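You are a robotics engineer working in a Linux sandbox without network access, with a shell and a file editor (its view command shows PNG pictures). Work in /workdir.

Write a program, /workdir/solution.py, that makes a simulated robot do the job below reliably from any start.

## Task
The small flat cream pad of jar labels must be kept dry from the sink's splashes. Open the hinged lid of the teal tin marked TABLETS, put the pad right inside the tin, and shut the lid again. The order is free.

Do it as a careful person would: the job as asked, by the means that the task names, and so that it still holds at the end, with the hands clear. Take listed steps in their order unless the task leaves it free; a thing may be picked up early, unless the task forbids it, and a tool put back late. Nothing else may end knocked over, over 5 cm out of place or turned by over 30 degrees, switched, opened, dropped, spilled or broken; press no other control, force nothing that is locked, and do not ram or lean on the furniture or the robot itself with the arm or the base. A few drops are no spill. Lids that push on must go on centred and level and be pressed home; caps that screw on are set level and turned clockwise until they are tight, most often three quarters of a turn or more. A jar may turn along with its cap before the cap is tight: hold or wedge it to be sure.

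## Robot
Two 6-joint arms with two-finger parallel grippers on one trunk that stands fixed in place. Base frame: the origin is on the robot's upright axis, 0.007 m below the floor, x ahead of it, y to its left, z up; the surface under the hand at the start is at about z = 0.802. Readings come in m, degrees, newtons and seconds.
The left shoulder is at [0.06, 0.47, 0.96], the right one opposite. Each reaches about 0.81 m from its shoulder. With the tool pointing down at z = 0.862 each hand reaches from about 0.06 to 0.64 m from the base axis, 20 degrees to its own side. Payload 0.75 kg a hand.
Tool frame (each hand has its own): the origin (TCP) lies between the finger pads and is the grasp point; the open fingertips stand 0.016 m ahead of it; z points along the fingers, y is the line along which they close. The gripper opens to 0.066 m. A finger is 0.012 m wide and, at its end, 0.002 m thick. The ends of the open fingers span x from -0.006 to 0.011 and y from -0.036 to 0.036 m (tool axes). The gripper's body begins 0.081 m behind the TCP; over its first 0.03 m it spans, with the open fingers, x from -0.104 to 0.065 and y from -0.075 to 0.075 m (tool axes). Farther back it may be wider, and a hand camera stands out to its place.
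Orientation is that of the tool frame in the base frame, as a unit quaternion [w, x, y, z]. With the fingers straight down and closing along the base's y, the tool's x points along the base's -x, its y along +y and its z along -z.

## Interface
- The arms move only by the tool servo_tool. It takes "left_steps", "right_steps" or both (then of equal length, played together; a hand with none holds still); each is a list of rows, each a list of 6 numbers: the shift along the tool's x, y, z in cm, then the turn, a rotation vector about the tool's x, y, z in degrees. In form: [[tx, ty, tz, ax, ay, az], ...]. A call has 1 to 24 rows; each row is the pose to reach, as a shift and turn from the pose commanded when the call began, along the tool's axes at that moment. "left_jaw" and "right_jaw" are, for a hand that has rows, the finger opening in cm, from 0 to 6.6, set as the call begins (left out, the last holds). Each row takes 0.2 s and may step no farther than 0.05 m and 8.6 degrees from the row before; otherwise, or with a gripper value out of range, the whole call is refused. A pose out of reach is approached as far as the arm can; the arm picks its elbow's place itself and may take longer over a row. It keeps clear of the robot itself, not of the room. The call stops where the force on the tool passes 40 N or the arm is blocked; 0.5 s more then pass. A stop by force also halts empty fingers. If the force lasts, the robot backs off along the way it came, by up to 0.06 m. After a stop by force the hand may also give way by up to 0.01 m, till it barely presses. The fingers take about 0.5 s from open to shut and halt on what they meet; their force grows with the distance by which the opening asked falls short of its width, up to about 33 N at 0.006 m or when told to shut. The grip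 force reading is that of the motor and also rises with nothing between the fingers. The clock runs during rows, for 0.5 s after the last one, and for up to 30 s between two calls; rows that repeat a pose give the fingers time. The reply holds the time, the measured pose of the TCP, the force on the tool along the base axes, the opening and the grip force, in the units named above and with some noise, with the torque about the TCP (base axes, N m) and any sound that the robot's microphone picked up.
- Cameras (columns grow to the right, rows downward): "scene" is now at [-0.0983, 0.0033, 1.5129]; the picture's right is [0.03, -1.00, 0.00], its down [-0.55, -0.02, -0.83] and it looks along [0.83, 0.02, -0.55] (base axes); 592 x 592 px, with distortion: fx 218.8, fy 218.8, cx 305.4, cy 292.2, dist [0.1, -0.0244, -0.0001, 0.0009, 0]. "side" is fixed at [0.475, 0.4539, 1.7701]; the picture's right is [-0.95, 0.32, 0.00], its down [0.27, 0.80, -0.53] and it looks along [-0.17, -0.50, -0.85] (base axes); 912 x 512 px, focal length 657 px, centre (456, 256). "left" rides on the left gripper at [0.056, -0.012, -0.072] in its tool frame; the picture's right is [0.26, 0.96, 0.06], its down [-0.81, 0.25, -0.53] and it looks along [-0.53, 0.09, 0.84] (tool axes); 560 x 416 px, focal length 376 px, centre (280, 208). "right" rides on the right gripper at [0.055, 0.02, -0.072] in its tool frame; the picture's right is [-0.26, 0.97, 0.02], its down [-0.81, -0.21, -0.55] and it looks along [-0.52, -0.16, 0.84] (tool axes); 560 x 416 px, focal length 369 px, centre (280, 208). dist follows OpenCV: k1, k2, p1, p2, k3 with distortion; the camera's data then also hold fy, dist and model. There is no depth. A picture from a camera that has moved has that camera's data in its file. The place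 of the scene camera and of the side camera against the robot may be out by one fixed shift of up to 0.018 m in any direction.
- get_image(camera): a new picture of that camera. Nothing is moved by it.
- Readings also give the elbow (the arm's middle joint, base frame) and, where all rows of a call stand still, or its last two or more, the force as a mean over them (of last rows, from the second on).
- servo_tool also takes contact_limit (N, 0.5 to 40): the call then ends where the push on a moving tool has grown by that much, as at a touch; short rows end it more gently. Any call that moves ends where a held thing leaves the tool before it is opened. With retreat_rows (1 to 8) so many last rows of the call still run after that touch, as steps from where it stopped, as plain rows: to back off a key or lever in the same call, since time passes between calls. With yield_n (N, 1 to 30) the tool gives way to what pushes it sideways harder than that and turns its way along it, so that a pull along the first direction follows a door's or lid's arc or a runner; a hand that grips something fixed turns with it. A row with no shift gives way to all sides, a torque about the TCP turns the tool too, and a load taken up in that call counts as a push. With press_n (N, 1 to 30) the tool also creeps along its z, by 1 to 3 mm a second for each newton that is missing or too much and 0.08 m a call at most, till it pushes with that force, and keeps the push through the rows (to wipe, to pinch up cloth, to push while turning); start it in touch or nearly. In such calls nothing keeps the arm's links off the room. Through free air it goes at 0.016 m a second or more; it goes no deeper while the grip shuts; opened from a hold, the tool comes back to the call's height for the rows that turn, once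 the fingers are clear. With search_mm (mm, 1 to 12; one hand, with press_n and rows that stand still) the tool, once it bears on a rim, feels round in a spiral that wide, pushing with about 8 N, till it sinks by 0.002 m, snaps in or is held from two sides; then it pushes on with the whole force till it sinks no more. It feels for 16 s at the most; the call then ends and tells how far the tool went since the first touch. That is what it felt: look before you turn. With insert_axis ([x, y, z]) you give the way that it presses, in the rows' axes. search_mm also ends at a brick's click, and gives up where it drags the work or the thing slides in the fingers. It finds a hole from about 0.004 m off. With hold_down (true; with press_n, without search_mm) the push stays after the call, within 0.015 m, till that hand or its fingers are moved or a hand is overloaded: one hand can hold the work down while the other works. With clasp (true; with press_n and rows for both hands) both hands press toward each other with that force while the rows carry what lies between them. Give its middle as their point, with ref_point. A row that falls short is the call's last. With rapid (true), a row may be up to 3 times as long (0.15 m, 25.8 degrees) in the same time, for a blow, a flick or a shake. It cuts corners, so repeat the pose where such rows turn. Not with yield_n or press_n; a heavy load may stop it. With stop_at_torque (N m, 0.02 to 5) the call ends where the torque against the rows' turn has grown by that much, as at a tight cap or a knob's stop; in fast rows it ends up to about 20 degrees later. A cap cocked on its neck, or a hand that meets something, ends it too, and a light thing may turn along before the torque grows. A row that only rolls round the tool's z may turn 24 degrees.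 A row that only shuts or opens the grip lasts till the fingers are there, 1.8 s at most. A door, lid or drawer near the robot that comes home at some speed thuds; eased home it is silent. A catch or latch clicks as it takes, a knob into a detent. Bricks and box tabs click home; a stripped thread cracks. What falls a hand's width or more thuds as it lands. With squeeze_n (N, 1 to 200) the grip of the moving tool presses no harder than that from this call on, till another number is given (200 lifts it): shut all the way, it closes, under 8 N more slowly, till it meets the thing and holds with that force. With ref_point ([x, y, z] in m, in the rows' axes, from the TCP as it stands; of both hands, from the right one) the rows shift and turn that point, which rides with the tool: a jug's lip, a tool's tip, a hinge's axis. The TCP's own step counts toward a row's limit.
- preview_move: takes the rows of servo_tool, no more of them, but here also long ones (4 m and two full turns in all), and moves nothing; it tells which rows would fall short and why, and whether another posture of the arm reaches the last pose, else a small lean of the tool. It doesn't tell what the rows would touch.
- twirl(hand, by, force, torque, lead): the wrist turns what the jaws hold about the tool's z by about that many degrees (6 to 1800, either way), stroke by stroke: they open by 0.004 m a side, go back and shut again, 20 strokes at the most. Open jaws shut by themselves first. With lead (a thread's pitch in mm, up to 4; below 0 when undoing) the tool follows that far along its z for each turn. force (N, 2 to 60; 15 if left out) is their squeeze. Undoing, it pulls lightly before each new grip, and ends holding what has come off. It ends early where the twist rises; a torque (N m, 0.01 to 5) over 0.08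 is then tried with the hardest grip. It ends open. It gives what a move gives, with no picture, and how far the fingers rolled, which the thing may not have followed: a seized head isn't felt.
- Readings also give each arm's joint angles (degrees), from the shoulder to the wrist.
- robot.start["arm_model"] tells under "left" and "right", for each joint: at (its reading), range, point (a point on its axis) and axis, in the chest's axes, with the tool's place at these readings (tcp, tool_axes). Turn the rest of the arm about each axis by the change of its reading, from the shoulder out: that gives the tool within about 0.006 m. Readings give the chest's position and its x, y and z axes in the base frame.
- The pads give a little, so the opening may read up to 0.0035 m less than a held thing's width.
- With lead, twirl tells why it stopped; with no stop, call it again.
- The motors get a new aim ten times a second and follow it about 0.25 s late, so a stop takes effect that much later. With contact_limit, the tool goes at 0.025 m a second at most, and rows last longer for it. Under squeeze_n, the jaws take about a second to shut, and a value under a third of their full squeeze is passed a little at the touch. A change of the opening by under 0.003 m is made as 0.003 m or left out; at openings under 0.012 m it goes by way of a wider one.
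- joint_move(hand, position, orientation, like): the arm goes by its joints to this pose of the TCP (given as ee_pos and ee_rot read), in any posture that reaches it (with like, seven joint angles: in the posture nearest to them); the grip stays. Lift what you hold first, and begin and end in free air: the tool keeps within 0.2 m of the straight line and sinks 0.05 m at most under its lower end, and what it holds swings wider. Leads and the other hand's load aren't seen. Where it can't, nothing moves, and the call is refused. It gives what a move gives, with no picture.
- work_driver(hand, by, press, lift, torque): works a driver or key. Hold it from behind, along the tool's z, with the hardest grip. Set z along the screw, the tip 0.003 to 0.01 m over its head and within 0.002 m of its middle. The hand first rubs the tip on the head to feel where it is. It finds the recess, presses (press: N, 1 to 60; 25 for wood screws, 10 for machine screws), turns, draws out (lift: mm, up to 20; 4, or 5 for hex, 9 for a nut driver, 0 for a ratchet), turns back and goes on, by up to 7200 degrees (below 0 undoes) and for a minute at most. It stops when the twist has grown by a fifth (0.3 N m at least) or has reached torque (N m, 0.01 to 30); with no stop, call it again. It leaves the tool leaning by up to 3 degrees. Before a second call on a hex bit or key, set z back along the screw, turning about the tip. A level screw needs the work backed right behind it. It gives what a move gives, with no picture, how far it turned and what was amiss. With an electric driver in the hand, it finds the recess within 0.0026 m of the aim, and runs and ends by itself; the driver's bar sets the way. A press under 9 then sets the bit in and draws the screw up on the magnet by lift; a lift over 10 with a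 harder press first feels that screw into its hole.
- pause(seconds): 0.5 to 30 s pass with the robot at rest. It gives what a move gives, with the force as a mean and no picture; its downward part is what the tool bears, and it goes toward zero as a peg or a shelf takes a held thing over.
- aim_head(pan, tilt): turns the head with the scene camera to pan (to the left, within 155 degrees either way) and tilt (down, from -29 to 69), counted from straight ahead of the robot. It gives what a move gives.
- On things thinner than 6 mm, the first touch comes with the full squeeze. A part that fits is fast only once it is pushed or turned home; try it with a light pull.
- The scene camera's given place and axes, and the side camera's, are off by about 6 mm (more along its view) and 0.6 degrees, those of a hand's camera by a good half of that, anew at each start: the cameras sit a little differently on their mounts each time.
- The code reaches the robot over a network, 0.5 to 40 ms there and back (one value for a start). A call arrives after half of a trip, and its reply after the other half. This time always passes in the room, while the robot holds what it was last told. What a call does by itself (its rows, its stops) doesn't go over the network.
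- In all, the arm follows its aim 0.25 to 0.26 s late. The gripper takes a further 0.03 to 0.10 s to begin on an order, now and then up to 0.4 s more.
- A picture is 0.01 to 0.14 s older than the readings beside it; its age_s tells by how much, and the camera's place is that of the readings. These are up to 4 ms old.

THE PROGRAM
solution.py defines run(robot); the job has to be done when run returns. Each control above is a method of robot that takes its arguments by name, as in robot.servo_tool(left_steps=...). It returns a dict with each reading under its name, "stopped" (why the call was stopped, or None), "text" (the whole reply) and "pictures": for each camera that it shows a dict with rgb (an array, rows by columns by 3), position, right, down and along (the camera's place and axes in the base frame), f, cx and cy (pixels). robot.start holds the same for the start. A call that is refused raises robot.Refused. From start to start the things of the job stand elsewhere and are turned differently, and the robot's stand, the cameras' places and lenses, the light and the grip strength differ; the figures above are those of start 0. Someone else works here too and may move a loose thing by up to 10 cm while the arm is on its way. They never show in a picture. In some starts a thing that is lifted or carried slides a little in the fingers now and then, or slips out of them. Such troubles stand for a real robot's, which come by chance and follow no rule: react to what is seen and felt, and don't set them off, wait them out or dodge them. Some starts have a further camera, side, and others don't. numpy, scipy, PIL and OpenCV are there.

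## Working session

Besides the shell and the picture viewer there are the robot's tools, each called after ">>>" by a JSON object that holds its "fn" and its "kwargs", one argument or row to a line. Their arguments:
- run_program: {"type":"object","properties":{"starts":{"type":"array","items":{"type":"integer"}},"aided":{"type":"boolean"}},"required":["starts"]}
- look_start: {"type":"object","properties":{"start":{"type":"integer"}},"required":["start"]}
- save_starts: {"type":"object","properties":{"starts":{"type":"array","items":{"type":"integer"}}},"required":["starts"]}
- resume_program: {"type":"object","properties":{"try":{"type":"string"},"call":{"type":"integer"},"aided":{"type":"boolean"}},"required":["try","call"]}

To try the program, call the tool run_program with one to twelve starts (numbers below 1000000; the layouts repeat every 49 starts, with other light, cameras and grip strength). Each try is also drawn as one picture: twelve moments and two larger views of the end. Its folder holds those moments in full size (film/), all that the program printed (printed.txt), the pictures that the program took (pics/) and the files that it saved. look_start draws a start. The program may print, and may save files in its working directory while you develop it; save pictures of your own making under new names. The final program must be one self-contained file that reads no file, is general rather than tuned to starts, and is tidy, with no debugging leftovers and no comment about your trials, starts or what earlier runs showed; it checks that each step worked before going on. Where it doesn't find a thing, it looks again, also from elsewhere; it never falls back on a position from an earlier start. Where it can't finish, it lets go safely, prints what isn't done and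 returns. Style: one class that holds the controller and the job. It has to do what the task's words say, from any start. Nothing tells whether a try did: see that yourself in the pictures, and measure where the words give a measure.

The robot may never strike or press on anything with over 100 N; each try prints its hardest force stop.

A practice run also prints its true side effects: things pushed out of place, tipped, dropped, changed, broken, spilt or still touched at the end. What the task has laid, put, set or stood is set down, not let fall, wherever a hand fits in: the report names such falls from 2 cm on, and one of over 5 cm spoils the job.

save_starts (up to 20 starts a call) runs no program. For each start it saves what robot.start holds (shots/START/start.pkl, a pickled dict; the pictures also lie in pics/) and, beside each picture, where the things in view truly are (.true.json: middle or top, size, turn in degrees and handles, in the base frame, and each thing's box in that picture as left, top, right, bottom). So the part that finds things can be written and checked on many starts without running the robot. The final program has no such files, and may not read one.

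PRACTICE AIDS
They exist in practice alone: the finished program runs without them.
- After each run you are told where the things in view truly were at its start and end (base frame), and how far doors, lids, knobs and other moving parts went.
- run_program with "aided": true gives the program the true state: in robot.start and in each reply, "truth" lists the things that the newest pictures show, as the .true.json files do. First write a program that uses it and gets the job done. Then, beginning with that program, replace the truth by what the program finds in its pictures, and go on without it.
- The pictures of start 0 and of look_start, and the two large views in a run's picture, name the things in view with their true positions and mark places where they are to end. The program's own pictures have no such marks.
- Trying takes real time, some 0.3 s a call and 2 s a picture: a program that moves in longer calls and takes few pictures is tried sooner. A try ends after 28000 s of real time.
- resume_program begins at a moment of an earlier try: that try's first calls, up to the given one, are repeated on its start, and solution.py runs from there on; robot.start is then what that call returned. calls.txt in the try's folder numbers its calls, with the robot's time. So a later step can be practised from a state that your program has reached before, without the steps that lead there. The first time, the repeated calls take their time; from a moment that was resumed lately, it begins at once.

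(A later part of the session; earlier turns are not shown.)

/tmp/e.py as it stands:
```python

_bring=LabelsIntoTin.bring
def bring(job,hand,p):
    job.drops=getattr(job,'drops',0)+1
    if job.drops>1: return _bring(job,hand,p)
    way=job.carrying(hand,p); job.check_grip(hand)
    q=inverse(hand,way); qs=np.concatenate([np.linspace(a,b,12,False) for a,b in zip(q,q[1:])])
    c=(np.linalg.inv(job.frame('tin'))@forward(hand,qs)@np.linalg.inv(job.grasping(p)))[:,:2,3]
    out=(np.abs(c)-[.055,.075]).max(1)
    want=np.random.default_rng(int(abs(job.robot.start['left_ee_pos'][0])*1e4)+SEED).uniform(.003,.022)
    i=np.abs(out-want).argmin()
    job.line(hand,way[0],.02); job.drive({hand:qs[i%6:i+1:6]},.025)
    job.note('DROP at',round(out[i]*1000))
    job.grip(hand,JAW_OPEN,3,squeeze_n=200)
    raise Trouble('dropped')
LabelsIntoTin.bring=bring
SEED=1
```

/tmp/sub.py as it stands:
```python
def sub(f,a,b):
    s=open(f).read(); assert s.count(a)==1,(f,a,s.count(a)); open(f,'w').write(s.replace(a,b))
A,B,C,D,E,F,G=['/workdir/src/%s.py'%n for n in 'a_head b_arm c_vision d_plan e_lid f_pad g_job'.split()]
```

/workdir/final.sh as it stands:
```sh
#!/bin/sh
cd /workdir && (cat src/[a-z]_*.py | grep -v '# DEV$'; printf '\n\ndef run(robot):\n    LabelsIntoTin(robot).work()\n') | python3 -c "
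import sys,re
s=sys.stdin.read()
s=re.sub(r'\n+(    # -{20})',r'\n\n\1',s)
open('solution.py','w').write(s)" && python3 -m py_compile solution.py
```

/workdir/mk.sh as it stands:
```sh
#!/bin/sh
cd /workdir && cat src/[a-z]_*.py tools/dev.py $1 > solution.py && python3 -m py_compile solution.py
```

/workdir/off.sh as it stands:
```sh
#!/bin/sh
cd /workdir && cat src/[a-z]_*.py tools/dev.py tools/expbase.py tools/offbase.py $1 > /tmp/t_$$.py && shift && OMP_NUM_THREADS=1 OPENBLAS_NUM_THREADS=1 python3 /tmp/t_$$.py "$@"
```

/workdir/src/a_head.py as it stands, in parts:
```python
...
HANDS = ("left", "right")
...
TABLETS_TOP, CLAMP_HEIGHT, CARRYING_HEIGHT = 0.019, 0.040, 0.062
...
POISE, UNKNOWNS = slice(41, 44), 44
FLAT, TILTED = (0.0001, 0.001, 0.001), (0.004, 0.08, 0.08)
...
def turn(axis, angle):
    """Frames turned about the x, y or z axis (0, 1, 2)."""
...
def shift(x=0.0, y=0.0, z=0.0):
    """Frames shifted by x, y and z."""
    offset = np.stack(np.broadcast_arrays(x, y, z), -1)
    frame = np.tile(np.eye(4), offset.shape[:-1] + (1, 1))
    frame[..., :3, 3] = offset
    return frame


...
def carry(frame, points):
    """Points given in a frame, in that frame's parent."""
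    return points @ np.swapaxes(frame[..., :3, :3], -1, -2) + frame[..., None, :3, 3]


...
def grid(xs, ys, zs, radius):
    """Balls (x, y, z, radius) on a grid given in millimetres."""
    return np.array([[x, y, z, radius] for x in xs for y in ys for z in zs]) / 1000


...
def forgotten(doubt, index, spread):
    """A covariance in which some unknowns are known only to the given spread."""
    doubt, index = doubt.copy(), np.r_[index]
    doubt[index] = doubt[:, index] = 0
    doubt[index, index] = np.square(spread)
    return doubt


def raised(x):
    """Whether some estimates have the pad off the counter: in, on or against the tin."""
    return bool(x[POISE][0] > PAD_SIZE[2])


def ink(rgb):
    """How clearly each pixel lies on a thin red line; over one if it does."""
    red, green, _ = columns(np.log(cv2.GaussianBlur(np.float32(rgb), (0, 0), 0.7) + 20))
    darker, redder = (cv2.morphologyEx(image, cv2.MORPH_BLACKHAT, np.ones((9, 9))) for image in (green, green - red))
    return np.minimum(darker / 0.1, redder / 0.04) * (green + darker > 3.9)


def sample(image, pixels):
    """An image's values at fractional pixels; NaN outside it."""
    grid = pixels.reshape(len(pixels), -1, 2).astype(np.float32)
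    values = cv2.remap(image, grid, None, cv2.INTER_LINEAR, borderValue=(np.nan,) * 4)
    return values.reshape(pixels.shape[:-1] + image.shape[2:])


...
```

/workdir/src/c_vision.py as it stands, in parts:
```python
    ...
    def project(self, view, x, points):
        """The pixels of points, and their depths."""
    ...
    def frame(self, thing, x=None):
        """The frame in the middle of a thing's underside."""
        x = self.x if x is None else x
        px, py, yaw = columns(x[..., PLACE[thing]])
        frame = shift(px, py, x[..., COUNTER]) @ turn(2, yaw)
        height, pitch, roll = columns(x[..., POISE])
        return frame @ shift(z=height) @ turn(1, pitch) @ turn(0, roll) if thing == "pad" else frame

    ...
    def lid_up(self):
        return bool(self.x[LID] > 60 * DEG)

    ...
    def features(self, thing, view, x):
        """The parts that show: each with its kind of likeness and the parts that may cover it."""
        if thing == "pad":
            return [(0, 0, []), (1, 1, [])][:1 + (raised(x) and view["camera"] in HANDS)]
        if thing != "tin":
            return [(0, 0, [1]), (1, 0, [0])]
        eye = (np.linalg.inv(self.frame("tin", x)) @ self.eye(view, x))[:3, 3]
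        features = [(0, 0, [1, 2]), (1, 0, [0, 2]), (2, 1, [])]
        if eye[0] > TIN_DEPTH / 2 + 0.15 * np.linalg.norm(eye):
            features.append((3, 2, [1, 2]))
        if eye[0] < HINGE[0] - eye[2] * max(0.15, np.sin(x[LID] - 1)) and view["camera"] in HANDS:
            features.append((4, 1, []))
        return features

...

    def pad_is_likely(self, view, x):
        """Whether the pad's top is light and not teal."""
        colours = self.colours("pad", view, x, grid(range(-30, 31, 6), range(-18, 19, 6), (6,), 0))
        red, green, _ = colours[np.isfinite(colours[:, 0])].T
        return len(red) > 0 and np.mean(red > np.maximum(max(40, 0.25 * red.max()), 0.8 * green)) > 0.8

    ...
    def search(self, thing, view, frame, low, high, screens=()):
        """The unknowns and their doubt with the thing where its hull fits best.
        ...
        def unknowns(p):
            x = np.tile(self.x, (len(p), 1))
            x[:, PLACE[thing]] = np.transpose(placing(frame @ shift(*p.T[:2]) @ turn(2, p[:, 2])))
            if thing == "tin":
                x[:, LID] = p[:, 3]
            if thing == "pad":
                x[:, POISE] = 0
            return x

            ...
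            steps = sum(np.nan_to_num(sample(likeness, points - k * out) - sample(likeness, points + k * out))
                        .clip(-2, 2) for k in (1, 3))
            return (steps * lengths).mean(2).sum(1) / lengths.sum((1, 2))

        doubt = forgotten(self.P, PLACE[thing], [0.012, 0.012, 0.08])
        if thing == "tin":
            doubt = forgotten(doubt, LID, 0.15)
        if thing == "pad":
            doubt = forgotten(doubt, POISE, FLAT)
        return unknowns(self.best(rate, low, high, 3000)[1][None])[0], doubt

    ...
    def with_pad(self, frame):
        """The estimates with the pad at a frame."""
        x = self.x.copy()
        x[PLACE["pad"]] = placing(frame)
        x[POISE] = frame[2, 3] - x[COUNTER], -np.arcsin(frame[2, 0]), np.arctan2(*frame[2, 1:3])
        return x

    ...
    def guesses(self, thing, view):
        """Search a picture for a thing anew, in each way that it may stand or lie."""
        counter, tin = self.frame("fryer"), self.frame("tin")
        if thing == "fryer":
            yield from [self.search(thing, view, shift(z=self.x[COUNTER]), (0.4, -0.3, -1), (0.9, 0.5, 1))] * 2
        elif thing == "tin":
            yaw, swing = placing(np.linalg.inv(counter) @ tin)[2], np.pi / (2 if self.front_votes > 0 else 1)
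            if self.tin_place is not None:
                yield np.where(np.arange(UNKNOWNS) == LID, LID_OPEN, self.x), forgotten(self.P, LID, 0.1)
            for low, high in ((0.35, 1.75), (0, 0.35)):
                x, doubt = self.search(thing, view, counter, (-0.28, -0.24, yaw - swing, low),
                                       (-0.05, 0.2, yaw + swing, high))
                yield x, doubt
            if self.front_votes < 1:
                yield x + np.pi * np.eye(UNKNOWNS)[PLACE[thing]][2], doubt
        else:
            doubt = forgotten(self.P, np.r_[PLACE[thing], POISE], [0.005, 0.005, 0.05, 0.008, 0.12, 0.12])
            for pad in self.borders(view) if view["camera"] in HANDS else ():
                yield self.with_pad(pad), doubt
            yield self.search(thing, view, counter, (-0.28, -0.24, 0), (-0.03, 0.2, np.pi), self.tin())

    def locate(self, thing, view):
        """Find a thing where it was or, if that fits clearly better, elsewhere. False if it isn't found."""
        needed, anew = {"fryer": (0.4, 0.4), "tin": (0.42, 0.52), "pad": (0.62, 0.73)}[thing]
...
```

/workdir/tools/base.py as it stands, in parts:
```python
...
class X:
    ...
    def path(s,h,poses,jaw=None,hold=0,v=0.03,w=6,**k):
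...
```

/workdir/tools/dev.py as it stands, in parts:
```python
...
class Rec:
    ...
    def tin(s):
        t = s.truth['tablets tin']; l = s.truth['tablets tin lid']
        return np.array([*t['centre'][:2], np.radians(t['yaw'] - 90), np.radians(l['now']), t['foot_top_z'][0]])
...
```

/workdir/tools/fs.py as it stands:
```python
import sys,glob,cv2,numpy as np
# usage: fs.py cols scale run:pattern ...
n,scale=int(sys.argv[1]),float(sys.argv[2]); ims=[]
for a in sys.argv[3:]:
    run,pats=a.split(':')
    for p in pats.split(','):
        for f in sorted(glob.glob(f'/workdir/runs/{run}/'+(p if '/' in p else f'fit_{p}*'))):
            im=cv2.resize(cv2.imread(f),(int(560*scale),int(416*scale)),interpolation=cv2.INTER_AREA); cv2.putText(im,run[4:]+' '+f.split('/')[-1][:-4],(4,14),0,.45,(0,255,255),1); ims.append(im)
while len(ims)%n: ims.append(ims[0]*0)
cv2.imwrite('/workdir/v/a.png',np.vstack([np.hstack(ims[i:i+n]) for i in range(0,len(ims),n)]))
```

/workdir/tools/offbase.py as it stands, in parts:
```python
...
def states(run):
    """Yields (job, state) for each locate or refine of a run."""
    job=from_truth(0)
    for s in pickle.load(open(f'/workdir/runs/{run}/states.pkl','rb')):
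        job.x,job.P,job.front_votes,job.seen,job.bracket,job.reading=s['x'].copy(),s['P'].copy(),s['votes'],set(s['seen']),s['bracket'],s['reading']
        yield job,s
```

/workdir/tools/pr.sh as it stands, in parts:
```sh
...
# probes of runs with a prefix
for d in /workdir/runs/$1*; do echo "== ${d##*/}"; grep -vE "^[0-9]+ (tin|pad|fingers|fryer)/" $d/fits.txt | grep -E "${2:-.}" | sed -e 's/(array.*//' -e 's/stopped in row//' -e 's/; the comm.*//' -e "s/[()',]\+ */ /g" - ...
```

```bash
cd /workdir && grep -E "TROUBLE|DROP|slide|slid|put the|inside|pad/(left|right)|lay|down" runs/072_start143/fits.txt | sed -E 's/ rel .*//; s/\(array.*//; s/z0 [0-9.]* lid [0-9.]*//' | cut -c1-110 | sed -n '/DROP/,$p' | head -24; grep -B2 -A1 STOP runs/072_start139/fits.txt | cut -c1-160; ls runs/072_start143 | grep -E "pad_(left|right)" | sed -E 's/fit_([0-9]+).*/\1/' | tr '\n' ' ' | cut -c1-160
```

```text
50 DROP at 10
54 TROUBLE dropped
61 pad/left [0.99] at 0.469 0.119 20  poise [ 0. -0.  0.]
61 inside False [107. 159.   6.]
61 put the pad into the tin left [-10, -92] 
66 pad/left [1.0] at 0.469 0.120 20  poise [ 0. -0.  0.]
68 pad/left [1.0] at 0.469 0.120 20  poise [ 0. -0.  0.]
70 pad/left [1.0] at 0.469 0.120 20  poise [ 0. -0.  0.]
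73 down  l -1,0,4 F 1,13,18 w 65.9 | tin [0.478, -0.001, 0.943] -62.0 0 lid 100.0
79 lay  l -1,1,5 F -2,5,9 w 54.1 | tin [0.478, -0.002, 0.943] -62.0 0 lid 100.0
86 pad/left [0.53, 0.53, 0.53] at 0.473 -0.008 -73  poise [19.  0. -0.]
86 pad/left [0.32] at 0.559 0.242 46  poise [ 0. -0. -0.]
86 TROUBLE the pad isn't where it was seen
94 pad/left [0.51, 0.35, 0.51] at 0.472 -0.008 -73  poise [20.  0. -0.]
94 pad/left [0.0] at 0.460 0.116 34  poise [0. 0. 0.]
96 pad/left [0.36, 0.36, 0.34] at 0.471 -0.037 -161  poise [25. -5.  7.]
96 pad/left [0.0] at 0.459 0.112 51  poise [0. 0. 0.]
98 pad/left [0.01, 0.01, 0.01] at 0.482 0.232 -2  poise [0. 0. 0.]
98 pad/left [0.03] at 0.600 0.167 38  poise [-0.  0. -0.]
100 pad/left [0.03, 0.03, 0.03] at 0.477 0.095 -0  poise [0. 0. 0.]
100 pad/left [0.02] at 0.458 0.117 156  poise [ 0.  0. -0.]
103 pad/right [0.21, 0.21, 0.21] at 0.484 -0.047 22  poise [ 0. -0. -0.]
103 pad/right [0.36] at 0.380 -0.100 89  poise [-0. -0. -0.]
105 pad/right [0.1, 0.12, 0.12] at 0.470 -0.048 -67  poise [ 31. -28.   0.]
10 pad/left [1.0] at 0.504 0.102 151 z0 0.904 lid 10.5 poise [-0. -0.  0.] rel [-0. -1. -0.] S2
13 pad/left [0.99] at 0.504 0.103 151 z0 0.904 lid 10.5 poise [-0.  0.  0.] rel [-1. -0.  2.] S1
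16 STOP stopped in row 11 (left hand): the force on the tool passed its limit  [-5.7, 6.1, -1.9] [-1.1, -0.6, -1.2]
17 slid  l -109,-92,8 F 5,7,-2 w 31.9 | tin [0.448, -0.012, 0.93] 168.0 0 lid 10.5
008 011 014 022 039 041 043 061 066 068 070 086 094 096 098 100 103 105 108 110 114 116 119 130 132 134 136 138 141 144 146 150 152 155 166 168 170 172 174 177 
```

```bash
cd /workdir && python3 tools/fs.py 4 .6 072_start143:061_pad,068_pad,086_pad 072_start139:013_pad; grep "slide the" runs/072_start139/fits.txt; git -C /workdir status 2>/dev/null | head -1; diff tools/src_065/c_vision.py src/c_vision.py | grep '^<' | tail -22
```

```text
8 slide the pad left [-1, -135] (array([ 0.1874,  0.1086,  0.1138, -0.4355]),)
30 slide the pad left [-1, -135] (array([ 0.4243, -0.0325, -0.3913, -0.4152]),)
<             return False
<         """The unknowns and their doubt with the thing where its hull fits best, within bounds in a frame.
<         The bounds are those of x, y, yaw and a slope: the lid's angle, the pad's pitch or, if negative, its roll.
<             px, py, yaw, slope = p.T
<             x[:, PLACE[thing]] = np.transpose(placing(frame @ shift(px, py) @ turn(2, yaw)))
<                 x[:, LID] = slope
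<                 tilts = np.c_[slope, -slope].clip(0)
<                 x[:, POISE] = np.c_[frame[2, 3] - self.x[COUNTER] + np.sin(tilts) @ PAD_SIZE[:2] / 2, tilts]
<             doubt = forgotten(doubt, POISE, TILTED if low[3] < high[3] else FLAT)
<             self.x[POISE] = frame[2, 3] - self.x[COUNTER], -np.arcsin(frame[2, 0]), np.arctan2(*frame[2, 1:3])
<             self.P = forgotten(self.P, POISE, TILTED if self.x[POISE][0] > 0.002 else FLAT)
<             yield from [self.search(thing, view, shift(z=self.x[COUNTER]), (0.4, -0.3, -1, 0), (0.9, 0.5, 1, 0))] * 2
<             yield self.search(thing, view, counter, (-0.28, -0.24, 0, 0), (-0.03, 0.2, np.pi, 0), self.tin())
<             if view["camera"] not in HANDS:
<                 return
<             if self.lid_up():
<                 for low, high in ((0, 0), (0, 0.9), (-0.9, 0)):
<                     yield self.search(thing, view, tin @ shift(z=TABLETS_TOP), (-0.055, -0.075, -np.pi, low),
<                                       (0.055, 0.075, np.pi, high))
<             for level, low, high in ((0, 0.3, 1.2), (0, -1.3, -0.3), (TIN_HEIGHT, -0.1, 0.1)):
<                 yield self.search(thing, view, tin @ shift(z=level), (-0.1, -0.12, -np.pi, low),
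<                                   (0.1, 0.12, np.pi, high))
```

View /workdir/v/a.png

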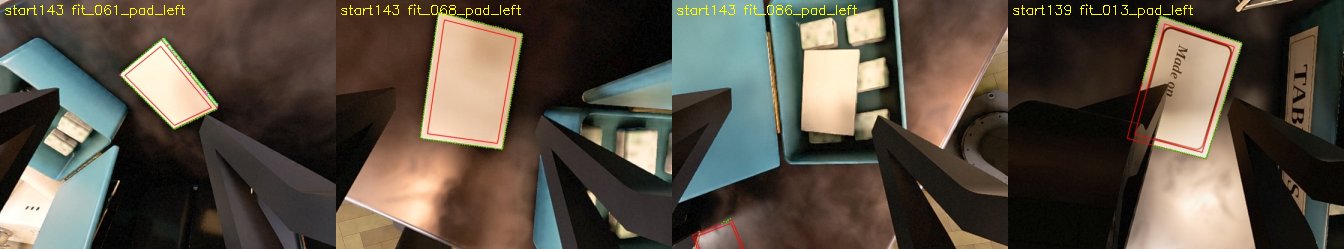

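```bash
cd /workdir && python3 - <<'EOF'
exec(open('/tmp/sub.py').read())
sub(C,'''[:1 + (raised(x) and view["camera"] in HANDS)]''','''[:1 + (raised(x) and self.shows_print(view, x))]''')
sub(C,'''    def pad_is_likely(self''','''    def shows_print(self, view, x):
        """Whether a close picture shows the pad's printed face; its back is blank."""
        spots = carry(self.frame("pad", x), grid(np.arange(-39, 40, 0.7), np.arange(-27, 28, 0.7), (6,), 0)[:, :3])
        inked = sample(ink(view["rgb"]), self.project(view, x, spots)[0]) > 1
        return view["camera"] in HANDS and bool(inked.mean() > 0.02)

    def pad_is_likely(self''')
sub(C,"                x[:, POISE] = 0\n","                x[:, POISE] = self.with_pad(frame)[POISE]\n")
sub(C,"forgotten(doubt, POISE, FLAT)","forgotten(doubt, POISE, TILTED if raised(self.with_pad(frame)) else FLAT)")
sub(C,'''(-0.03, 0.2, np.pi), self.tin())
''','''(-0.03, 0.2, np.pi), self.tin())
            if view["camera"] in HANDS and self.lid_up():
                yield self.search(thing, view, tin @ shift(z=TABLETS_TOP), (-0.03, -0.05, 0), (0.03, 0.05, np.pi))
''')
EOF
cat > /tmp/g.py <<'EOF'
runs=sorted(os.path.basename(os.path.dirname(f)) for f in glob.glob('/workdir/runs/072*/states.pkl')+glob.glob('/workdir/runs/06[67]*/states.pkl'))
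res=Counter(); false=[]
for run in runs[int(sys.argv[1])::2]:
    k=0
    for job,s in states(run):
        v=s['view']
        if not(s['thing']=='pad' and s['how']=='locate' and v['camera'] in HANDS and job.lid_up()): continue
        k+=1
        if k>16: break
        t=s['truth']['pad of jar labels']; c=np.array(t['centre']); tin=s['truth']['tablets tin']
        Tt=shift(*tin['centre'][:2],tin['foot_top_z'][0])@turn(2,np.radians(tin['yaw']-90)); ct=carry(np.linalg.inv(Tt),c[None])[0]
        err=lambda: ((np.linalg.inv(job.frame('tin'))@job.frame('pad')@shift(z=.003))[:3,3]-ct)*1000
        near=np.abs(err()).max()<25; f=job.locate('pad',v); good=f and np.abs(err()).max()<8
        res[('near' if near else 'far','good' if good else 'WRONG' if f else 'none')]+=1
        if f and not good or near and not f: print(run,s['n'],f,np.round(err()),t.get('tilt'),job.last[:50])
print(res)
EOF
(./off.sh /tmp/g.py 0 > /tmp/c0.txt 2>&1 & ./off.sh /tmp/g.py 1 > /tmp/c1.txt 2>&1; wait); cat /tmp/c0.txt /tmp/c1.txt | tail -16
```

```text
066_start131 50 True [  1. -13.  -0.] 0 0 pad/left [1.0] at 0.450 0.122 165 z0 0.903 lid 1
072_start143 61 True [-24. -46. -96.] 55 0 pad/left [0.99] at 0.469 0.119 20 z0 0.917 lid 1
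072_start143 66 True [-24. -46. -96.] 55 0 pad/left [1.0] at 0.469 0.120 20 z0 0.917 lid 10
072_start143 96 True [18. 27.  6.] 180 0 pad/left [0.0, 0.57] at 0.478 -0.045 23 z0 0.918
Counter({('near', 'good'): 59, ('far', 'none'): 19, ('far', 'good'): 11, ('near', 'WRONG'): 2, ('far', 'WRONG'): 2})
067_start150 72 True [ -0. -12.  -0.] 0 0 pad/left [0.93] at 0.463 0.132 162 z0 0.910 lid 
067_start150 83 True [  0. -14.  -0.] 0 0 pad/left [1.0] at 0.466 0.197 162 z0 0.910 lid 9
067_start150 87 True [-1. -8. -0.] 0 0 pad/left [0.99] at 0.467 0.190 163 z0 0.909 lid 
072_start139 88 True [-14.  -1.  -0.] 0 0 pad/left [0.81, 0.32] at 0.452 0.070 85 z0 0.903
Counter({('near', 'good'): 50, ('far', 'none'): 11, ('far', 'good'): 7, ('near', 'WRONG'): 3, ('far', 'WRONG'): 1})
```

```bash
cd /workdir && ./mk.sh /tmp/e.py && rm -rf tools/src_073 && cp -r src tools/src_073
```

```text
(no output)
```

>>> {"fn": "run_program", "kwargs": {
  "starts": [143],
  "aided": true
}}

```text
start 143: the program ran to its end; ended at 678 s after 309 calls; force stops 1, the hardest at 40 N; side effects: none; picture: runs/073_start143/film.png
truly, at the start (base frame, m): tablets tin lid middle [0.477, -0.002, 0.978], turned to 6.1 degrees (shut 0.0, open 100.0); pad of jar labels middle [0.54, 0.207, 0.921], turned 47.0 degrees; tablets tin middle [0.477, -0.002, 0.943], turned -62.0 degrees; dishwasher tablet middle [0.435, 0.028, 0.929], turned 33.0 degrees; dishwasher tablet middle [0.476, 0.053, 0.929], turned 28.0 degrees; dishwasher tablet middle [0.456, -0.014, 0.929], turned 33.0 degrees; right fryer dial middle [0.636, 0.044, 1.165], turned to 0.0 degrees (shut 0.0, open 240.0); dishwasher tablet middle [0.477, -0.055, 0.929], turned 30.0 degrees; left fryer dial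 middle [0.637, 0.219, 1.165], turned to 0.0 degrees (shut 0.0, open 240.0)
truly, at the end (base frame, m): tablets tin lid middle [0.474, -0.004, 0.972], turned to -0.0 degrees (shut 0.0, open 100.0); pad of jar labels middle [0.474, -0.008, 0.94], turned -156.0 degrees; tablets tin middle [0.474, -0.003, 0.943], turned -64.0 degrees
truly, parts that move: tablets tin lid turns from 0 (shut) to 100 (open) degrees: 6.1 at the start, -0 to 100 on the way, -0 at the end; right fryer dial turns from 0 (shut) to 240 (open) degrees: 0 at the start, 0 to 0 on the way, 0 at the end; left fryer dial turns from 0 (shut) to 240 (open) degrees: 0 at the start, 0 to 0 on the way, 0 at the end; right fryer drawer slides from 0 (shut) to 200 (open) mm: 0 at the start, 0 to 0.1 on the way, 0.1 at the end; left fryer drawer slides from 0 (shut) to 200 (open) mm: 0 at the start, 0 to 0 on the way, 0 at the end; dishwasher door turns from 0 (shut) to 88 (open) degrees: -0 at the start, -0 to -0 on the way, -0 at the end
Trouble: no hand can put the pad into the tin.
Trouble: dropped.
Trouble: the pad isn't between the fingers.
Trouble: the pad isn't between the fingers.
Trouble: the pad isn't where it was seen.
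Trouble: the pad isn't where it was seen.
```

```bash
cd /workdir && grep -E "TROUBLE|DROP|STOP|slide the|put the|inside|arrange|drag |swing the" runs/073_start143/fits.txt | sed -E 's/ rel .*//; s/\(array.*//; s/\{.left.*//' | cut -c1-100 | head -44; grep -B1 inside runs/073_start143/fits.txt | grep poise | sed -E 's/ rel .*//; s/z0 [0-9.]* lid [0-9.]*//'
```

```text
8 inside False [199. 195.   6.]
8 arrange [-86, -8] -152 True
8 slide the pad left [-2, -135] 
16 STOP stopped in row 10 (left hand): the force on the tool passed its limit  [-7.5, 8.3, -3.5] [-1
24 inside False [197. 197.   6.]
24 swing the lid left [0, 0] 
38 put the pad into the tin left [-89, -189] 
38 TROUBLE no hand can put the pad into the tin
45 inside False [202. 195.   6.]
45 arrange [-88, -11] -151 True
45 slide the pad left [-2, -135] 
58 inside False [130. 240.   6.]
58 put the pad into the tin left [-7, -93] 
75 DROP at 10
79 TROUBLE dropped
86 inside False [ 86. 164.   6.]
86 arrange [-7] -151 False
86 put the pad into the tin left [-7, -52] 
101 STOP stopped in row 8 (left hand): the held thing left the tool; the comman [-1.0, 0.7, 0.1] [-0
105 TROUBLE the pad isn't between the fingers
112 inside False [ 77. 142.   6.]
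112 arrange [-26, -14, -19, -5] 160 True
112 swing the lid left [0, -2] 
123 drag 0 1.0 
148 slide the pad left [0, -135] 
162 inside False [109. 275.   6.]
162 swing the lid left [0, 0] 
174 put the pad into the tin left [-3, -136] 
189 STOP stopped in row 9 (left hand): the held thing left the tool; the comman [-8.0, 11.2, -4.2] [
193 TROUBLE the pad isn't between the fingers
201 inside False [ 79. 148.   6.]
201 arrange [-24, -10] 162 True
201 slide the pad left [0, -135] 
204 TROUBLE the pad isn't where it was seen
211 inside False [ 79. 148.   6.]
211 arrange [-24, -12, -25] 162 True
211 slide the pad left [0, -135] 
214 TROUBLE the pad isn't where it was seen
221 inside False [ 79. 148.   6.]
221 arrange [-24, -15, -24, -14] 160 True
221 slide the pad left [-1, -135] 
235 inside False [114. 263.   6.]
235 put the pad into the tin left [-2, -136] 
258 inside True [42. 33. 27.]
8 pad/left [1.0] at 0.535 0.185 44  poise [0. 0. 0.]
24 pad/left [1.0] at 0.531 0.186 44  poise [ 0.  0. -0.]
45 pad/left [1.0] at 0.536 0.185 44  poise [ 0.  0. -0.]
58 pad/left [0.99] at 0.452 0.193 45  poise [ 0.  0. -0.]
86 pad/left [0.99] at 0.446 0.111 16  poise [ 0. -0.  0.]
112 pad/left [0.99] at 0.447 0.089 34  poise [ 0. -0.  0.]
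162 pad/left [0.99] at 0.452 0.194 34  poise [ 0. -0.  0.]
201 pad/left [1.0] at 0.445 0.077 -5  poise [ 0.  0. -0.]
211 pad/left [0.98] at 0.446 0.078 -6  poise [ 0. -0. -0.]
221 pad/left [1.0] at 0.445 0.079 174  poise [0. 0. 0.]
235 pad/left [0.9] at 0.453 0.198 174  poise [ 0.  0. -0.]
258 pad/left [1.0] at 0.435 -0.041 159  poise [19. -3.  1.]
```

```bash
cd /workdir && ./final.sh && awk 'length>120{print FNR": "length}' solution.py; grep -cE "DEV|probe|note\(|dbg|truth|pickle" solution.py; md5sum solution.py; cp solution.py tools/final_074.py
```

```text
0
788558891dd3ba9db7993acc15e6f736  solution.py
```

>>> {"fn": "run_program", "kwargs": {
  "starts": [1012,1013,1014,1015,1016,1017,1018,1019,1020,1021,1022,1023],
  "aided": false
}}

```text
start 1012: the program ran to its end; ended at 127 s after 63 calls; force stops 0; side effects: none; picture: runs/074_start1012/film.png
truly, at the start (base frame, m): tablets tin lid middle [0.41, 0.029, 0.978], turned to 14.7 degrees (shut 0.0, open 100.0); pad of jar labels middle [0.408, 0.168, 0.913], turned 147.0 degrees; tablets tin middle [0.409, 0.03, 0.935], turned -157.0 degrees; dishwasher tablet middle [0.357, 0.036, 0.921], turned -66.0 degrees; dishwasher tablet middle [0.399, 0.053, 0.921], turned -63.0 degrees; dishwasher tablet middle [0.374, -0.011, 0.921], turned -67.0 degrees; dishwasher tablet middle [0.443, 0.07, 0.921], turned -62.0 degrees; right fryer dial middle [0.616, 0.118, 1.157], turned to 0.0 degrees (shut 0.0, open 240.0); left fryer dial middle [0.596, 0.292, 1.157], turned to 0.0 degrees (shut 0.0, open 240.0); right fryer drawer middle [0.658, 0.123, 0.987], slid to 0.0 (shut 0.0, open 0.2)
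truly, at the end (base frame, m): tablets tin lid middle [0.409, 0.031, 0.964], turned to -0.0 degrees (shut 0.0, open 100.0); pad of jar labels middle [0.402, 0.026, 0.932], turned 112.0 degrees; tablets tin middle [0.41, 0.03, 0.935], turned -157.0 degrees; left fryer dial middle [0.596, 0.292, 1.157], turned to 0.0 degrees (shut 0.0, open 240.0)
truly, parts that move: tablets tin lid turns from 0 (shut) to 100 (open) degrees: 14.7 at the start, -0 to 99.2 on the way, -0 at the end; right fryer dial turns from 0 (shut) to 240 (open) degrees: 0 at the start, 0 to 0 on the way, 0 at the end; left fryer dial turns from 0 (shut) to 240 (open) degrees: 0 at the start, 0 to 0 on the way, 0 at the end; right fryer drawer slides from 0 (shut) to 200 (open) mm: 0 at the start, 0 to 0 on the way, 0 at the end; left fryer drawer slides from 0 (shut) to 200 (open) mm: 0 at the start, 0 to 0 on the way, 0 at the end; dishwasher door turns from 0 (shut) to 88 (open) degrees: -0 at the start, -0 to -0 on the way, -0 at the end

start 1013: the program ran to its end; ended at 157 s after 71 calls; force stops 0; side effects: none; picture: runs/074_start1013/film.png
truly, at the start (base frame, m): tablets tin lid middle [0.433, 0.013, 0.971], turned to 15.0 degrees (shut 0.0, open 100.0); pad of jar labels middle [0.427, 0.175, 0.905], turned 109.0 degrees; tablets tin middle [0.431, 0.013, 0.927], turned -104.0 degrees; dishwasher tablet middle [0.395, -0.026, 0.914], turned -12.0 degrees; dishwasher tablet middle [0.42, 0.063, 0.914], turned -9.0 degrees; dishwasher tablet middle [0.407, 0.018, 0.914], turned -10.0 degrees; dishwasher tablet middle [0.442, -0.04, 0.914], turned -14.0 degrees; right fryer dial middle [0.615, -0.018, 1.15], turned to 0.0 degrees (shut 0.0, open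 240.0); left fryer dial middle [0.625, 0.156, 1.15], turned to 0.0 degrees (shut 0.0, open 240.0); right fryer drawer middle [0.657, -0.021, 0.979], slid to 0.0 (shut 0.0, open 0.2)
truly, at the end (base frame, m): tablets tin lid middle [0.43, 0.013, 0.956], turned to -0.0 degrees (shut 0.0, open 100.0); pad of jar labels middle [0.433, 0.021, 0.924], turned 166.0 degrees; tablets tin middle [0.431, 0.013, 0.927], turned -104.0 degrees
truly, parts that move: tablets tin lid turns from 0 (shut) to 100 (open) degrees: 15 at the start, -0 to 96.8 on the way, -0 at the end; right fryer dial turns from 0 (shut) to 240 (open) degrees: 0 at the start, 0 to 0 on the way, 0 at the end; left fryer dial turns from 0 (shut) to 240 (open) degrees: 0 at the start, 0 to 0 on the way, 0 at the end; right fryer drawer slides from 0 (shut) to 200 (open) mm: 0 at the start, 0 to 0 on the way, 0 at the end; left fryer drawer slides from 0 (shut) to 200 (open) mm: 0 at the start, 0 to 0 on the way, 0 at the end; dishwasher door turns from 0 (shut) to 88 (open) degrees: -0 at the start, -0 to -0 on the way, -0 at the end

start 1014: the program ran to its end; ended at 353 s after 181 calls; force stops 0; side effects: none; picture: runs/074_start1014/film.png
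truly, at the start (base frame, m): tablets tin lid middle [0.534, -0.008, 0.96], turned to 0.0 degrees (shut 0.0, open 100.0); pad of jar labels middle [0.449, 0.193, 0.909], turned -72.0 degrees; tablets tin middle [0.534, -0.007, 0.931], turned -9.0 degrees; right fryer dial middle [0.648, 0.061, 1.154], turned to 0.0 degrees (shut 0.0, open 240.0); left fryer dial middle [0.65, 0.236, 1.154], turned to 0.0 degrees (shut 0.0, open 240.0)
truly, at the end (base frame, m): tablets tin lid middle [0.53, -0.01, 0.96], turned to 0.0 degrees (shut 0.0, open 100.0); pad of jar labels middle [0.523, -0.007, 0.928], turned 80.0 degrees; tablets tin middle [0.53, -0.009, 0.931], turned -10.0 degrees
truly, parts that move: tablets tin lid turns from 0 (shut) to 100 (open) degrees: 0 at the start, 0 to 100 on the way, 0 at the end; right fryer dial turns from 0 (shut) to 240 (open) degrees: 0 at the start, 0 to 0 on the way, 0 at the end; left fryer dial turns from 0 (shut) to 240 (open) degrees: 0 at the start, 0 to 0 on the way, 0 at the end; right fryer drawer slides from 0 (shut) to 200 (open) mm: 0 at the start, 0 to 0 on the way, 0 at the end; left fryer drawer slides from 0 (shut) to 200 (open) mm: 0 at the start, 0 to 0 on the way, 0 at the end; dishwasher door turns from 0 (shut) to 88 (open) degrees: -0 at the start, -0 to -0 on the way, -0 at the end

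start 1015: the program ran to its end; ended at 139 s after 81 calls; force stops 0; side effects: none; picture: runs/074_start1015/film.png
truly, at the start (base frame, m): tablets tin lid middle [0.471, 0.029, 0.985], turned to 16.5 degrees (shut 0.0, open 100.0); pad of jar labels middle [0.408, 0.257, 0.918], turned 154.0 degrees; tablets tin middle [0.469, 0.027, 0.94], turned -60.0 degrees; left fryer dial middle [0.587, 0.297, 1.162], turned to 0.0 degrees (shut 0.0, open 240.0); right fryer dial middle [0.607, 0.124, 1.162], turned to 0.0 degrees (shut 0.0, open 240.0); dishwasher tablet middle [0.426, 0.056, 0.926], turned 35.0 degrees; dishwasher tablet middle [0.466, 0.082, 0.926], turned 29.0 degrees; dishwasher tablet middle [0.448, 0.015, 0.926], turned 34.0 degrees; dishwasher tablet middle [0.49, 0.04, 0.926], turned 35.0 degrees; dishwasher tablet middle [0.47, -0.026, 0.926], turned 31.0 degrees; left fryer drawer middle [0.629, 0.302, 0.992], slid to 0.0 (shut 0.0, open 0.2); right fryer drawer middle [0.649, 0.128, 0.992], slid to 0.0 (shut 0.0, open 0.2)
truly, at the end (base frame, m): tablets tin lid middle [0.471, 0.024, 0.969], turned to -0.0 degrees (shut 0.0, open 100.0); pad of jar labels middle [0.469, 0.035, 0.937], turned 105.0 degrees; tablets tin middle [0.472, 0.025, 0.94], turned -62.0 degrees; left fryer dial middle [0.587, 0.297, 1.162], turned to 0.0 degrees (shut 0.0, open 240.0); left fryer drawer middle [0.629, 0.302, 0.992], slid to 0.0 (shut 0.0, open 0.2)
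truly, parts that move: tablets tin lid turns from 0 (shut) to 100 (open) degrees: 16.5 at the start, -0 to 97.9 on the way, -0 at the end; left fryer dial turns from 0 (shut) to 240 (open) degrees: 0 at the start, 0 to 0 on the way, 0 at the end; right fryer dial turns from 0 (shut) to 240 (open) degrees: 0 at the start, 0 to 0 on the way, 0 at the end; left fryer drawer slides from 0 (shut) to 200 (open) mm: 0 at the start, 0 to 0 on the way, 0 at the end; right fryer drawer slides from 0 (shut) to 200 (open) mm: 0 at the start, 0 to 0 on the way, 0 at the end; dishwasher door turns from 0 (shut) to 88 (open) degrees: -0 at the start, -0 to -0 on the way, -0 at the end

start 1016: the program ran to its end; ended at 330 s after 173 calls; force stops 0; side effects: none; picture: runs/074_start1016/film.png
truly, at the start (base frame, m): tablets tin lid middle [0.393, 0.034, 0.97], turned to 7.7 degrees (shut 0.0, open 100.0); pad of jar labels middle [0.405, 0.268, 0.912], turned -48.0 degrees; tablets tin middle [0.393, 0.034, 0.934], turned 0.0 degrees; left fryer dial middle [0.587, 0.213, 1.156], turned to 0.0 degrees (shut 0.0, open 240.0); right fryer dial middle [0.58, 0.038, 1.156], turned to 0.0 degrees (shut 0.0, open 240.0); dishwasher tablet middle [0.346, 0.011, 0.92], turned 95.0 degrees; left fryer drawer middle [0.629, 0.212, 0.986], slid to 0.0 (shut 0.0, open 0.2); right fryer drawer middle [0.622, 0.037, 0.986], slid to 0.0 (shut 0.0, open 0.2); washing-up bowl middle [0.474, -0.715, 0.873], turned -92.0 degrees; tap spout middle [0.721, -0.583, 1.225], turned to 35.0 degrees (shut -40.0, open 40.0); air fryer middle [0.718, 0.12, 1.061], turned -92.0 degrees
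truly, at the end (base frame, m): tablets tin lid middle [0.393, 0.034, 0.963], turned to -0.0 degrees (shut 0.0, open 100.0); pad of jar labels middle [0.383, 0.035, 0.931], turned -89.0 degrees; tablets tin middle [0.393, 0.035, 0.934], turned 1.0 degrees; left fryer dial middle [0.587, 0.213, 1.156], turned to 0.0 degrees (shut 0.0, open 240.0)
truly, parts that move: tablets tin lid turns from 0 (shut) to 100 (open) degrees: 7.7 at the start, -0 to 89.5 on the way, -0 at the end; left fryer dial turns from 0 (shut) to 240 (open) degrees: 0 at the start, 0 to 0 on the way, 0 at the end; right fryer dial turns from 0 (shut) to 240 (open) degrees: 0 at the start, 0 to 0 on the way, 0 at the end; left fryer drawer slides from 0 (shut) to 200 (open) mm: 0 at the start, 0 to 0 on the way, 0 at the end; right fryer drawer slides from 0 (shut) to 200 (open) mm: 0 at the start, 0 to 0 on the way, 0 at the end; tap spout turns from -40 (shut) to 40 (open) degrees: 35 at the start, 35 to 35 on the way, 35 at the end; dishwasher door turns from 0 (shut) to 88 (open) degrees: -0 at the start, -0 to -0 on the way, -0 at the end
Trouble: the pad isn't between the fingers.

start 1017: the program ran to its end; ended at 349 s after 201 calls; force stops 0; side effects: none; picture: runs/074_start1017/film.png
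truly, at the start (base frame, m): tablets tin lid middle [0.393, -0.035, 0.97], turned to -0.0 degrees (shut 0.0, open 100.0); pad of jar labels middle [0.374, 0.171, 0.92], turned 18.0 degrees; tablets tin middle [0.394, -0.035, 0.942], turned -88.0 degrees; left fryer dial middle [0.573, 0.226, 1.164], turned to 0.0 degrees (shut 0.0, open 240.0); right fryer dial middle [0.579, 0.051, 1.164], turned to 0.0 degrees (shut 0.0, open 240.0); left fryer drawer middle [0.615, 0.227, 0.994], slid to 0.0 (shut 0.0, open 0.2)
truly, at the end (base frame, m): tablets tin lid middle [0.409, -0.03, 0.97], turned to -0.0 degrees (shut 0.0, open 100.0); pad of jar labels middle [0.412, -0.028, 0.939], turned -1.0 degrees; tablets tin middle [0.41, -0.03, 0.942], turned -90.0 degrees; left fryer dial middle [0.573, 0.226, 1.164], turned to 0.0 degrees (shut 0.0, open 240.0)
truly, parts that move: tablets tin lid turns from 0 (shut) to 100 (open) degrees: -0 at the start, -0 to 98.3 on the way, -0 at the end; left fryer dial turns from 0 (shut) to 240 (open) degrees: 0 at the start, 0 to 0 on the way, 0 at the end; right fryer dial turns from 0 (shut) to 240 (open) degrees: 0 at the start, 0 to 0 on the way, 0 at the end; left fryer drawer slides from 0 (shut) to 200 (open) mm: 0 at the start, 0 to 0 on the way, 0 at the end; right fryer drawer slides from 0 (shut) to 200 (open) mm: 0 at the start, 0 to 0 on the way, 0 at the end; dishwasher door turns from 0 (shut) to 88 (open) degrees: -0 at the start, -0 to -0 on the way, -0 at the end

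start 1018: the program ran to its end; ended at 193 s after 81 calls; force stops 0; side effects: none; picture: runs/074_start1018/film.png
truly, at the start (base frame, m): tablets tin lid middle [0.538, -0.031, 0.98], turned to 14.2 degrees (shut 0.0, open 100.0); pad of jar labels middle [0.433, 0.03, 0.915], turned 55.0 degrees; tablets tin middle [0.537, -0.029, 0.937], turned -139.0 degrees; left fryer dial middle [0.489, 0.254, 1.159], turned to 0.0 degrees (shut 0.0, open 240.0); right fryer dial middle [0.6, 0.118, 1.159], turned to 0.0 degrees (shut 0.0, open 240.0); dishwasher tablet middle [0.485, -0.04, 0.923], turned -48.0 degrees; left fryer drawer middle [0.522, 0.281, 0.988], slid to 0.0 (shut 0.0, open 0.2); dishwasher tablet middle [0.515, -0.079, 0.923], turned -50.0 degrees; dishwasher tablet middle [0.52, -0.011, 0.923], turned -45.0 degrees; dishwasher tablet middle [0.557, 0.018, 0.923], turned -44.0 degrees; right fryer drawer middle [0.632, 0.145, 0.988], slid to 0.0 (shut 0.0, open 0.2); air fryer middle [0.649, 0.272, 1.064], turned -51.0 degrees
truly, at the end (base frame, m): tablets tin lid middle [0.536, -0.029, 0.965], turned to -0.0 degrees (shut 0.0, open 100.0); pad of jar labels middle [0.534, -0.035, 0.934], turned 13.0 degrees; tablets tin middle [0.537, -0.029, 0.937], turned -139.0 degrees; left fryer dial middle [0.489, 0.254, 1.159], turned to 0.0 degrees (shut 0.0, open 240.0); left fryer drawer middle [0.522, 0.281, 0.988], slid to 0.0 (shut 0.0, open 0.2); air fryer middle [0.649, 0.272, 1.064], turned -51.0 degrees
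truly, parts that move: tablets tin lid turns from 0 (shut) to 100 (open) degrees: 14.2 at the start, -0 to 99.4 on the way, -0 at the end; left fryer dial turns from 0 (shut) to 240 (open) degrees: 0 at the start, 0 to 0 on the way, 0 at the end; right fryer dial turns from 0 (shut) to 240 (open) degrees: 0 at the start, 0 to 0 on the way, 0 at the end; left fryer drawer slides from 0 (shut) to 200 (open) mm: 0 at the start, 0 to 0 on the way, 0 at the end; right fryer drawer slides from 0 (shut) to 200 (open) mm: 0 at the start, 0 to 0 on the way, 0 at the end; dishwasher door turns from 0 (shut) to 88 (open) degrees: -0 at the start, -0 to -0 on the way, -0 at the end

start 1019: the program ran to its end; ended at 141 s after 63 calls; force stops 0; side effects: none; picture: runs/074_start1019/film.png
truly, at the start (base frame, m): tablets tin lid middle [0.449, -0.02, 0.97], turned to 15.0 degrees (shut 0.0, open 100.0); pad of jar labels middle [0.471, 0.137, 0.904], turned -72.0 degrees; tablets tin middle [0.448, -0.019, 0.926], turned -98.0 degrees; dishwasher tablet middle [0.416, -0.062, 0.913], turned -6.0 degrees; dishwasher tablet middle [0.423, -0.017, 0.913], turned -3.0 degrees; dishwasher tablet middle [0.465, -0.071, 0.913], turned -8.0 degrees; dishwasher tablet middle [0.431, 0.03, 0.913], turned -3.0 degrees; dishwasher tablet middle [0.472, -0.022, 0.913], turned -2.0 degrees; dishwasher tablet middle [0.479, 0.025, 0.913], turned -8.0 degrees; right fryer dial middle [0.645, 0.025, 1.149], turned to 0.0 degrees (shut 0.0, open 240.0)
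truly, at the end (base frame, m): tablets tin lid middle [0.447, -0.019, 0.955], turned to -0.0 degrees (shut 0.0, open 100.0); pad of jar labels middle [0.449, -0.017, 0.923], turned -11.0 degrees; tablets tin middle [0.448, -0.019, 0.926], turned -98.0 degrees
truly, parts that move: tablets tin lid turns from 0 (shut) to 100 (open) degrees: 15 at the start, -0 to 98.1 on the way, -0 at the end; right fryer dial turns from 0 (shut) to 240 (open) degrees: 0 at the start, 0 to 0 on the way, 0 at the end; left fryer dial turns from 0 (shut) to 240 (open) degrees: 0 at the start, 0 to 0 on the way, 0 at the end; right fryer drawer slides from 0 (shut) to 200 (open) mm: 0 at the start, 0 to 0 on the way, 0 at the end; left fryer drawer slides from 0 (shut) to 200 (open) mm: 0 at the start, 0 to 0 on the way, 0 at the end; dishwasher door turns from 0 (shut) to 88 (open) degrees: -0 at the start, -0 to -0 on the way, -0 at the end

start 1020: the program ran to its end; ended at 238 s after 116 calls; force stops 0; side effects: none; picture: runs/074_start1020/film.png
truly, at the start (base frame, m): tablets tin lid middle [0.519, -0.073, 0.972], turned to 11.9 degrees (shut 0.0, open 100.0); pad of jar labels middle [0.448, 0.148, 0.909], turned -22.0 degrees; tablets tin middle [0.518, -0.073, 0.931], turned -85.0 degrees; dishwasher tablet middle [0.497, -0.121, 0.918], turned 7.0 degrees; dishwasher tablet middle [0.494, -0.075, 0.918], turned 10.0 degrees; dishwasher tablet middle [0.491, -0.028, 0.918], turned 10.0 degrees; dishwasher tablet middle [0.546, -0.119, 0.918], turned 5.0 degrees; left fryer dial middle [0.664, 0.184, 1.154], turned to 0.0 degrees (shut 0.0, open 240.0); right fryer dial middle [0.658, 0.01, 1.154], turned to 0.0 degrees (shut 0.0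, open 240.0)
truly, at the end (base frame, m): tablets tin lid middle [0.517, -0.07, 0.96], turned to -0.0 degrees (shut 0.0, open 100.0); pad of jar labels middle [0.521, -0.065, 0.928], turned 4.0 degrees; tablets tin middle [0.518, -0.07, 0.931], turned -85.0 degrees
truly, parts that move: tablets tin lid turns from 0 (shut) to 100 (open) degrees: 11.9 at the start, -0 to 100 on the way, -0 at the end; left fryer dial turns from 0 (shut) to 240 (open) degrees: 0 at the start, 0 to 0 on the way, 0 at the end; right fryer dial turns from 0 (shut) to 240 (open) degrees: 0 at the start, 0 to 0 on the way, 0 at the end; right fryer drawer slides from 0 (shut) to 200 (open) mm: 0 at the start, 0 to 0 on the way, 0 at the end; left fryer drawer slides from 0 (shut) to 200 (open) mm: 0 at the start, 0 to 0 on the way, 0 at the end; dishwasher door turns from 0 (shut) to 88 (open) degrees: -0 at the start, -0 to -0 on the way, -0 at the end

start 1021: the program ran to its end; ended at 205 s after 101 calls; force stops 0; side effects: none; picture: runs/074_start1021/film.png
truly, at the start (base frame, m): tablets tin lid middle [0.447, -0.012, 0.969], turned to 10.5 degrees (shut 0.0, open 100.0); pad of jar labels middle [0.5, 0.103, 0.908], turned 151.0 degrees; tablets tin middle [0.448, -0.012, 0.93], turned 168.0 degrees; left fryer dial middle [0.611, 0.236, 1.152], turned to 0.0 degrees (shut 0.0, open 240.0); dishwasher tablet middle [0.407, 0.023, 0.916], turned -101.0 degrees; right fryer dial middle [0.611, 0.061, 1.152], turned to 0.0 degrees (shut 0.0, open 240.0); dishwasher tablet middle [0.452, 0.013, 0.916], turned -98.0 degrees; dishwasher tablet middle [0.395, -0.024, 0.916], turned -103.0 degrees; left fryer drawer middle [0.653, 0.236, 0.982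], slid to 0.0 (shut 0.0, open 0.2); right fryer drawer middle [0.653, 0.061, 0.982], slid to 0.0 (shut 0.0, open 0.2)
truly, at the end (base frame, m): tablets tin lid middle [0.448, -0.011, 0.958], turned to -0.0 degrees (shut 0.0, open 100.0); pad of jar labels middle [0.44, -0.011, 0.927], turned 137.0 degrees; tablets tin middle [0.448, -0.012, 0.93], turned 168.0 degrees; left fryer dial middle [0.611, 0.236, 1.152], turned to 0.0 degrees (shut 0.0, open 240.0)
truly, parts that move: tablets tin lid turns from 0 (shut) to 100 (open) degrees: 10.5 at the start, -0 to 99.6 on the way, -0 at the end; left fryer dial turns from 0 (shut) to 240 (open) degrees: 0 at the start, 0 to 0 on the way, 0 at the end; right fryer dial turns from 0 (shut) to 240 (open) degrees: 0 at the start, 0 to 0 on the way, 0 at the end; left fryer drawer slides from 0 (shut) to 200 (open) mm: 0 at the start, 0 to 0 on the way, 0 at the end; right fryer drawer slides from 0 (shut) to 200 (open) mm: 0 at the start, 0 to 0 on the way, 0 at the end; dishwasher door turns from 0 (shut) to 88 (open) degrees: -0 at the start, -0 to -0 on the way, -0 at the end
Trouble: the pad isn't between the fingers.

start 1022: the program ran to its end; ended at 347 s after 202 calls; force stops 0; side effects: none; picture: runs/074_start1022/film.png
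truly, at the start (base frame, m): tablets tin lid middle [0.516, 0.046, 0.955], turned to -0.0 degrees (shut 0.0, open 100.0); pad of jar labels middle [0.54, 0.267, 0.904], turned -117.0 degrees; tablets tin middle [0.516, 0.046, 0.926], turned -66.0 degrees; left fryer dial middle [0.625, 0.279, 1.149], turned to 0.0 degrees (shut 0.0, open 240.0); right fryer dial middle [0.64, 0.105, 1.149], turned to 0.0 degrees (shut 0.0, open 240.0); left fryer drawer middle [0.666, 0.283, 0.978], slid to 0.0 (shut 0.0, open 0.2); right fryer drawer middle [0.682, 0.108, 0.978], slid to -0.0 (shut 0.0, open 0.2)
truly, at the end (base frame, m): tablets tin lid middle [0.506, 0.048, 0.955], turned to -0.0 degrees (shut 0.0, open 100.0); pad of jar labels middle [0.507, 0.053, 0.923], turned -172.0 degrees; tablets tin middle [0.507, 0.048, 0.926], turned -68.0 degrees; left fryer dial middle [0.625, 0.279, 1.149], turned to 0.0 degrees (shut 0.0, open 240.0)
truly, parts that move: tablets tin lid turns from 0 (shut) to 100 (open) degrees: -0 at the start, -0 to 90 on the way, -0 at the end; left fryer dial turns from 0 (shut) to 240 (open) degrees: 0 at the start, 0 to 0 on the way, 0 at the end; right fryer dial turns from 0 (shut) to 240 (open) degrees: 0 at the start, 0 to 0 on the way, 0 at the end; left fryer drawer slides from 0 (shut) to 200 (open) mm: 0 at the start, 0 to 0 on the way, 0 at the end; right fryer drawer slides from 0 (shut) to 200 (open) mm: -0 at the start, -0 to -0 on the way, 0 at the end; hot tap turns from 0 (shut) to 80 (open) degrees: 0 at the start, 0 to 0 on the way, 0 at the end; dishwasher door turns from 0 (shut) to 88 (open) degrees: -0 at the start, -0 to -0 on the way, -0 at the end
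Trouble: no hand can release the catch.

start 1023: the program ran to its end; ended at 283 s after 144 calls; force stops 0; side effects: none; picture: runs/074_start1023/film.png
truly, at the start (base frame, m): tablets tin lid middle [0.413, -0.042, 0.954], turned to 0.0 degrees (shut 0.0, open 100.0); pad of jar labels middle [0.422, 0.123, 0.904], turned -107.0 degrees; tablets tin middle [0.414, -0.042, 0.926], turned -47.0 degrees; left fryer dial middle [0.639, 0.164, 1.148], turned to 0.0 degrees (shut 0.0, open 240.0); right fryer dial middle [0.618, -0.009, 1.148], turned to 0.0 degrees (shut 0.0, open 240.0)
truly, at the end (base frame, m): tablets tin lid middle [0.421, -0.041, 0.954], turned to 0.0 degrees (shut 0.0, open 100.0); pad of jar labels middle [0.418, -0.037, 0.923], turned 38.0 degrees; tablets tin middle [0.422, -0.041, 0.926], turned -52.0 degrees
truly, parts that move: tablets tin lid turns from 0 (shut) to 100 (open) degrees: 0 at the start, 0 to 98.8 on the way, 0 at the end; left fryer dial turns from 0 (shut) to 240 (open) degrees: 0 at the start, 0 to 0 on the way, 0 at the end; right fryer dial turns from 0 (shut) to 240 (open) degrees: 0 at the start, 0 to 0 on the way, 0 at the end; right fryer drawer slides from 0 (shut) to 200 (open) mm: 0 at the start, 0 to 0.2 on the way, 0.2 at the end; left fryer drawer slides from 0 (shut) to 200 (open) mm: 0 at the start, 0 to 0 on the way, 0 at the end; hot tap turns from 0 (shut) to 80 (open) degrees: 0 at the start, 0 to 0 on the way, 0 at the end; tap spout turns from -40 (shut) to 40 (open) degrees: 35 at the start, 35 to 35 on the way, 35 at the end; dishwasher door turns from 0 (shut) to 88 (open) degrees: -0 at the start, -0 to -0 on the way, -0 at the end
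```

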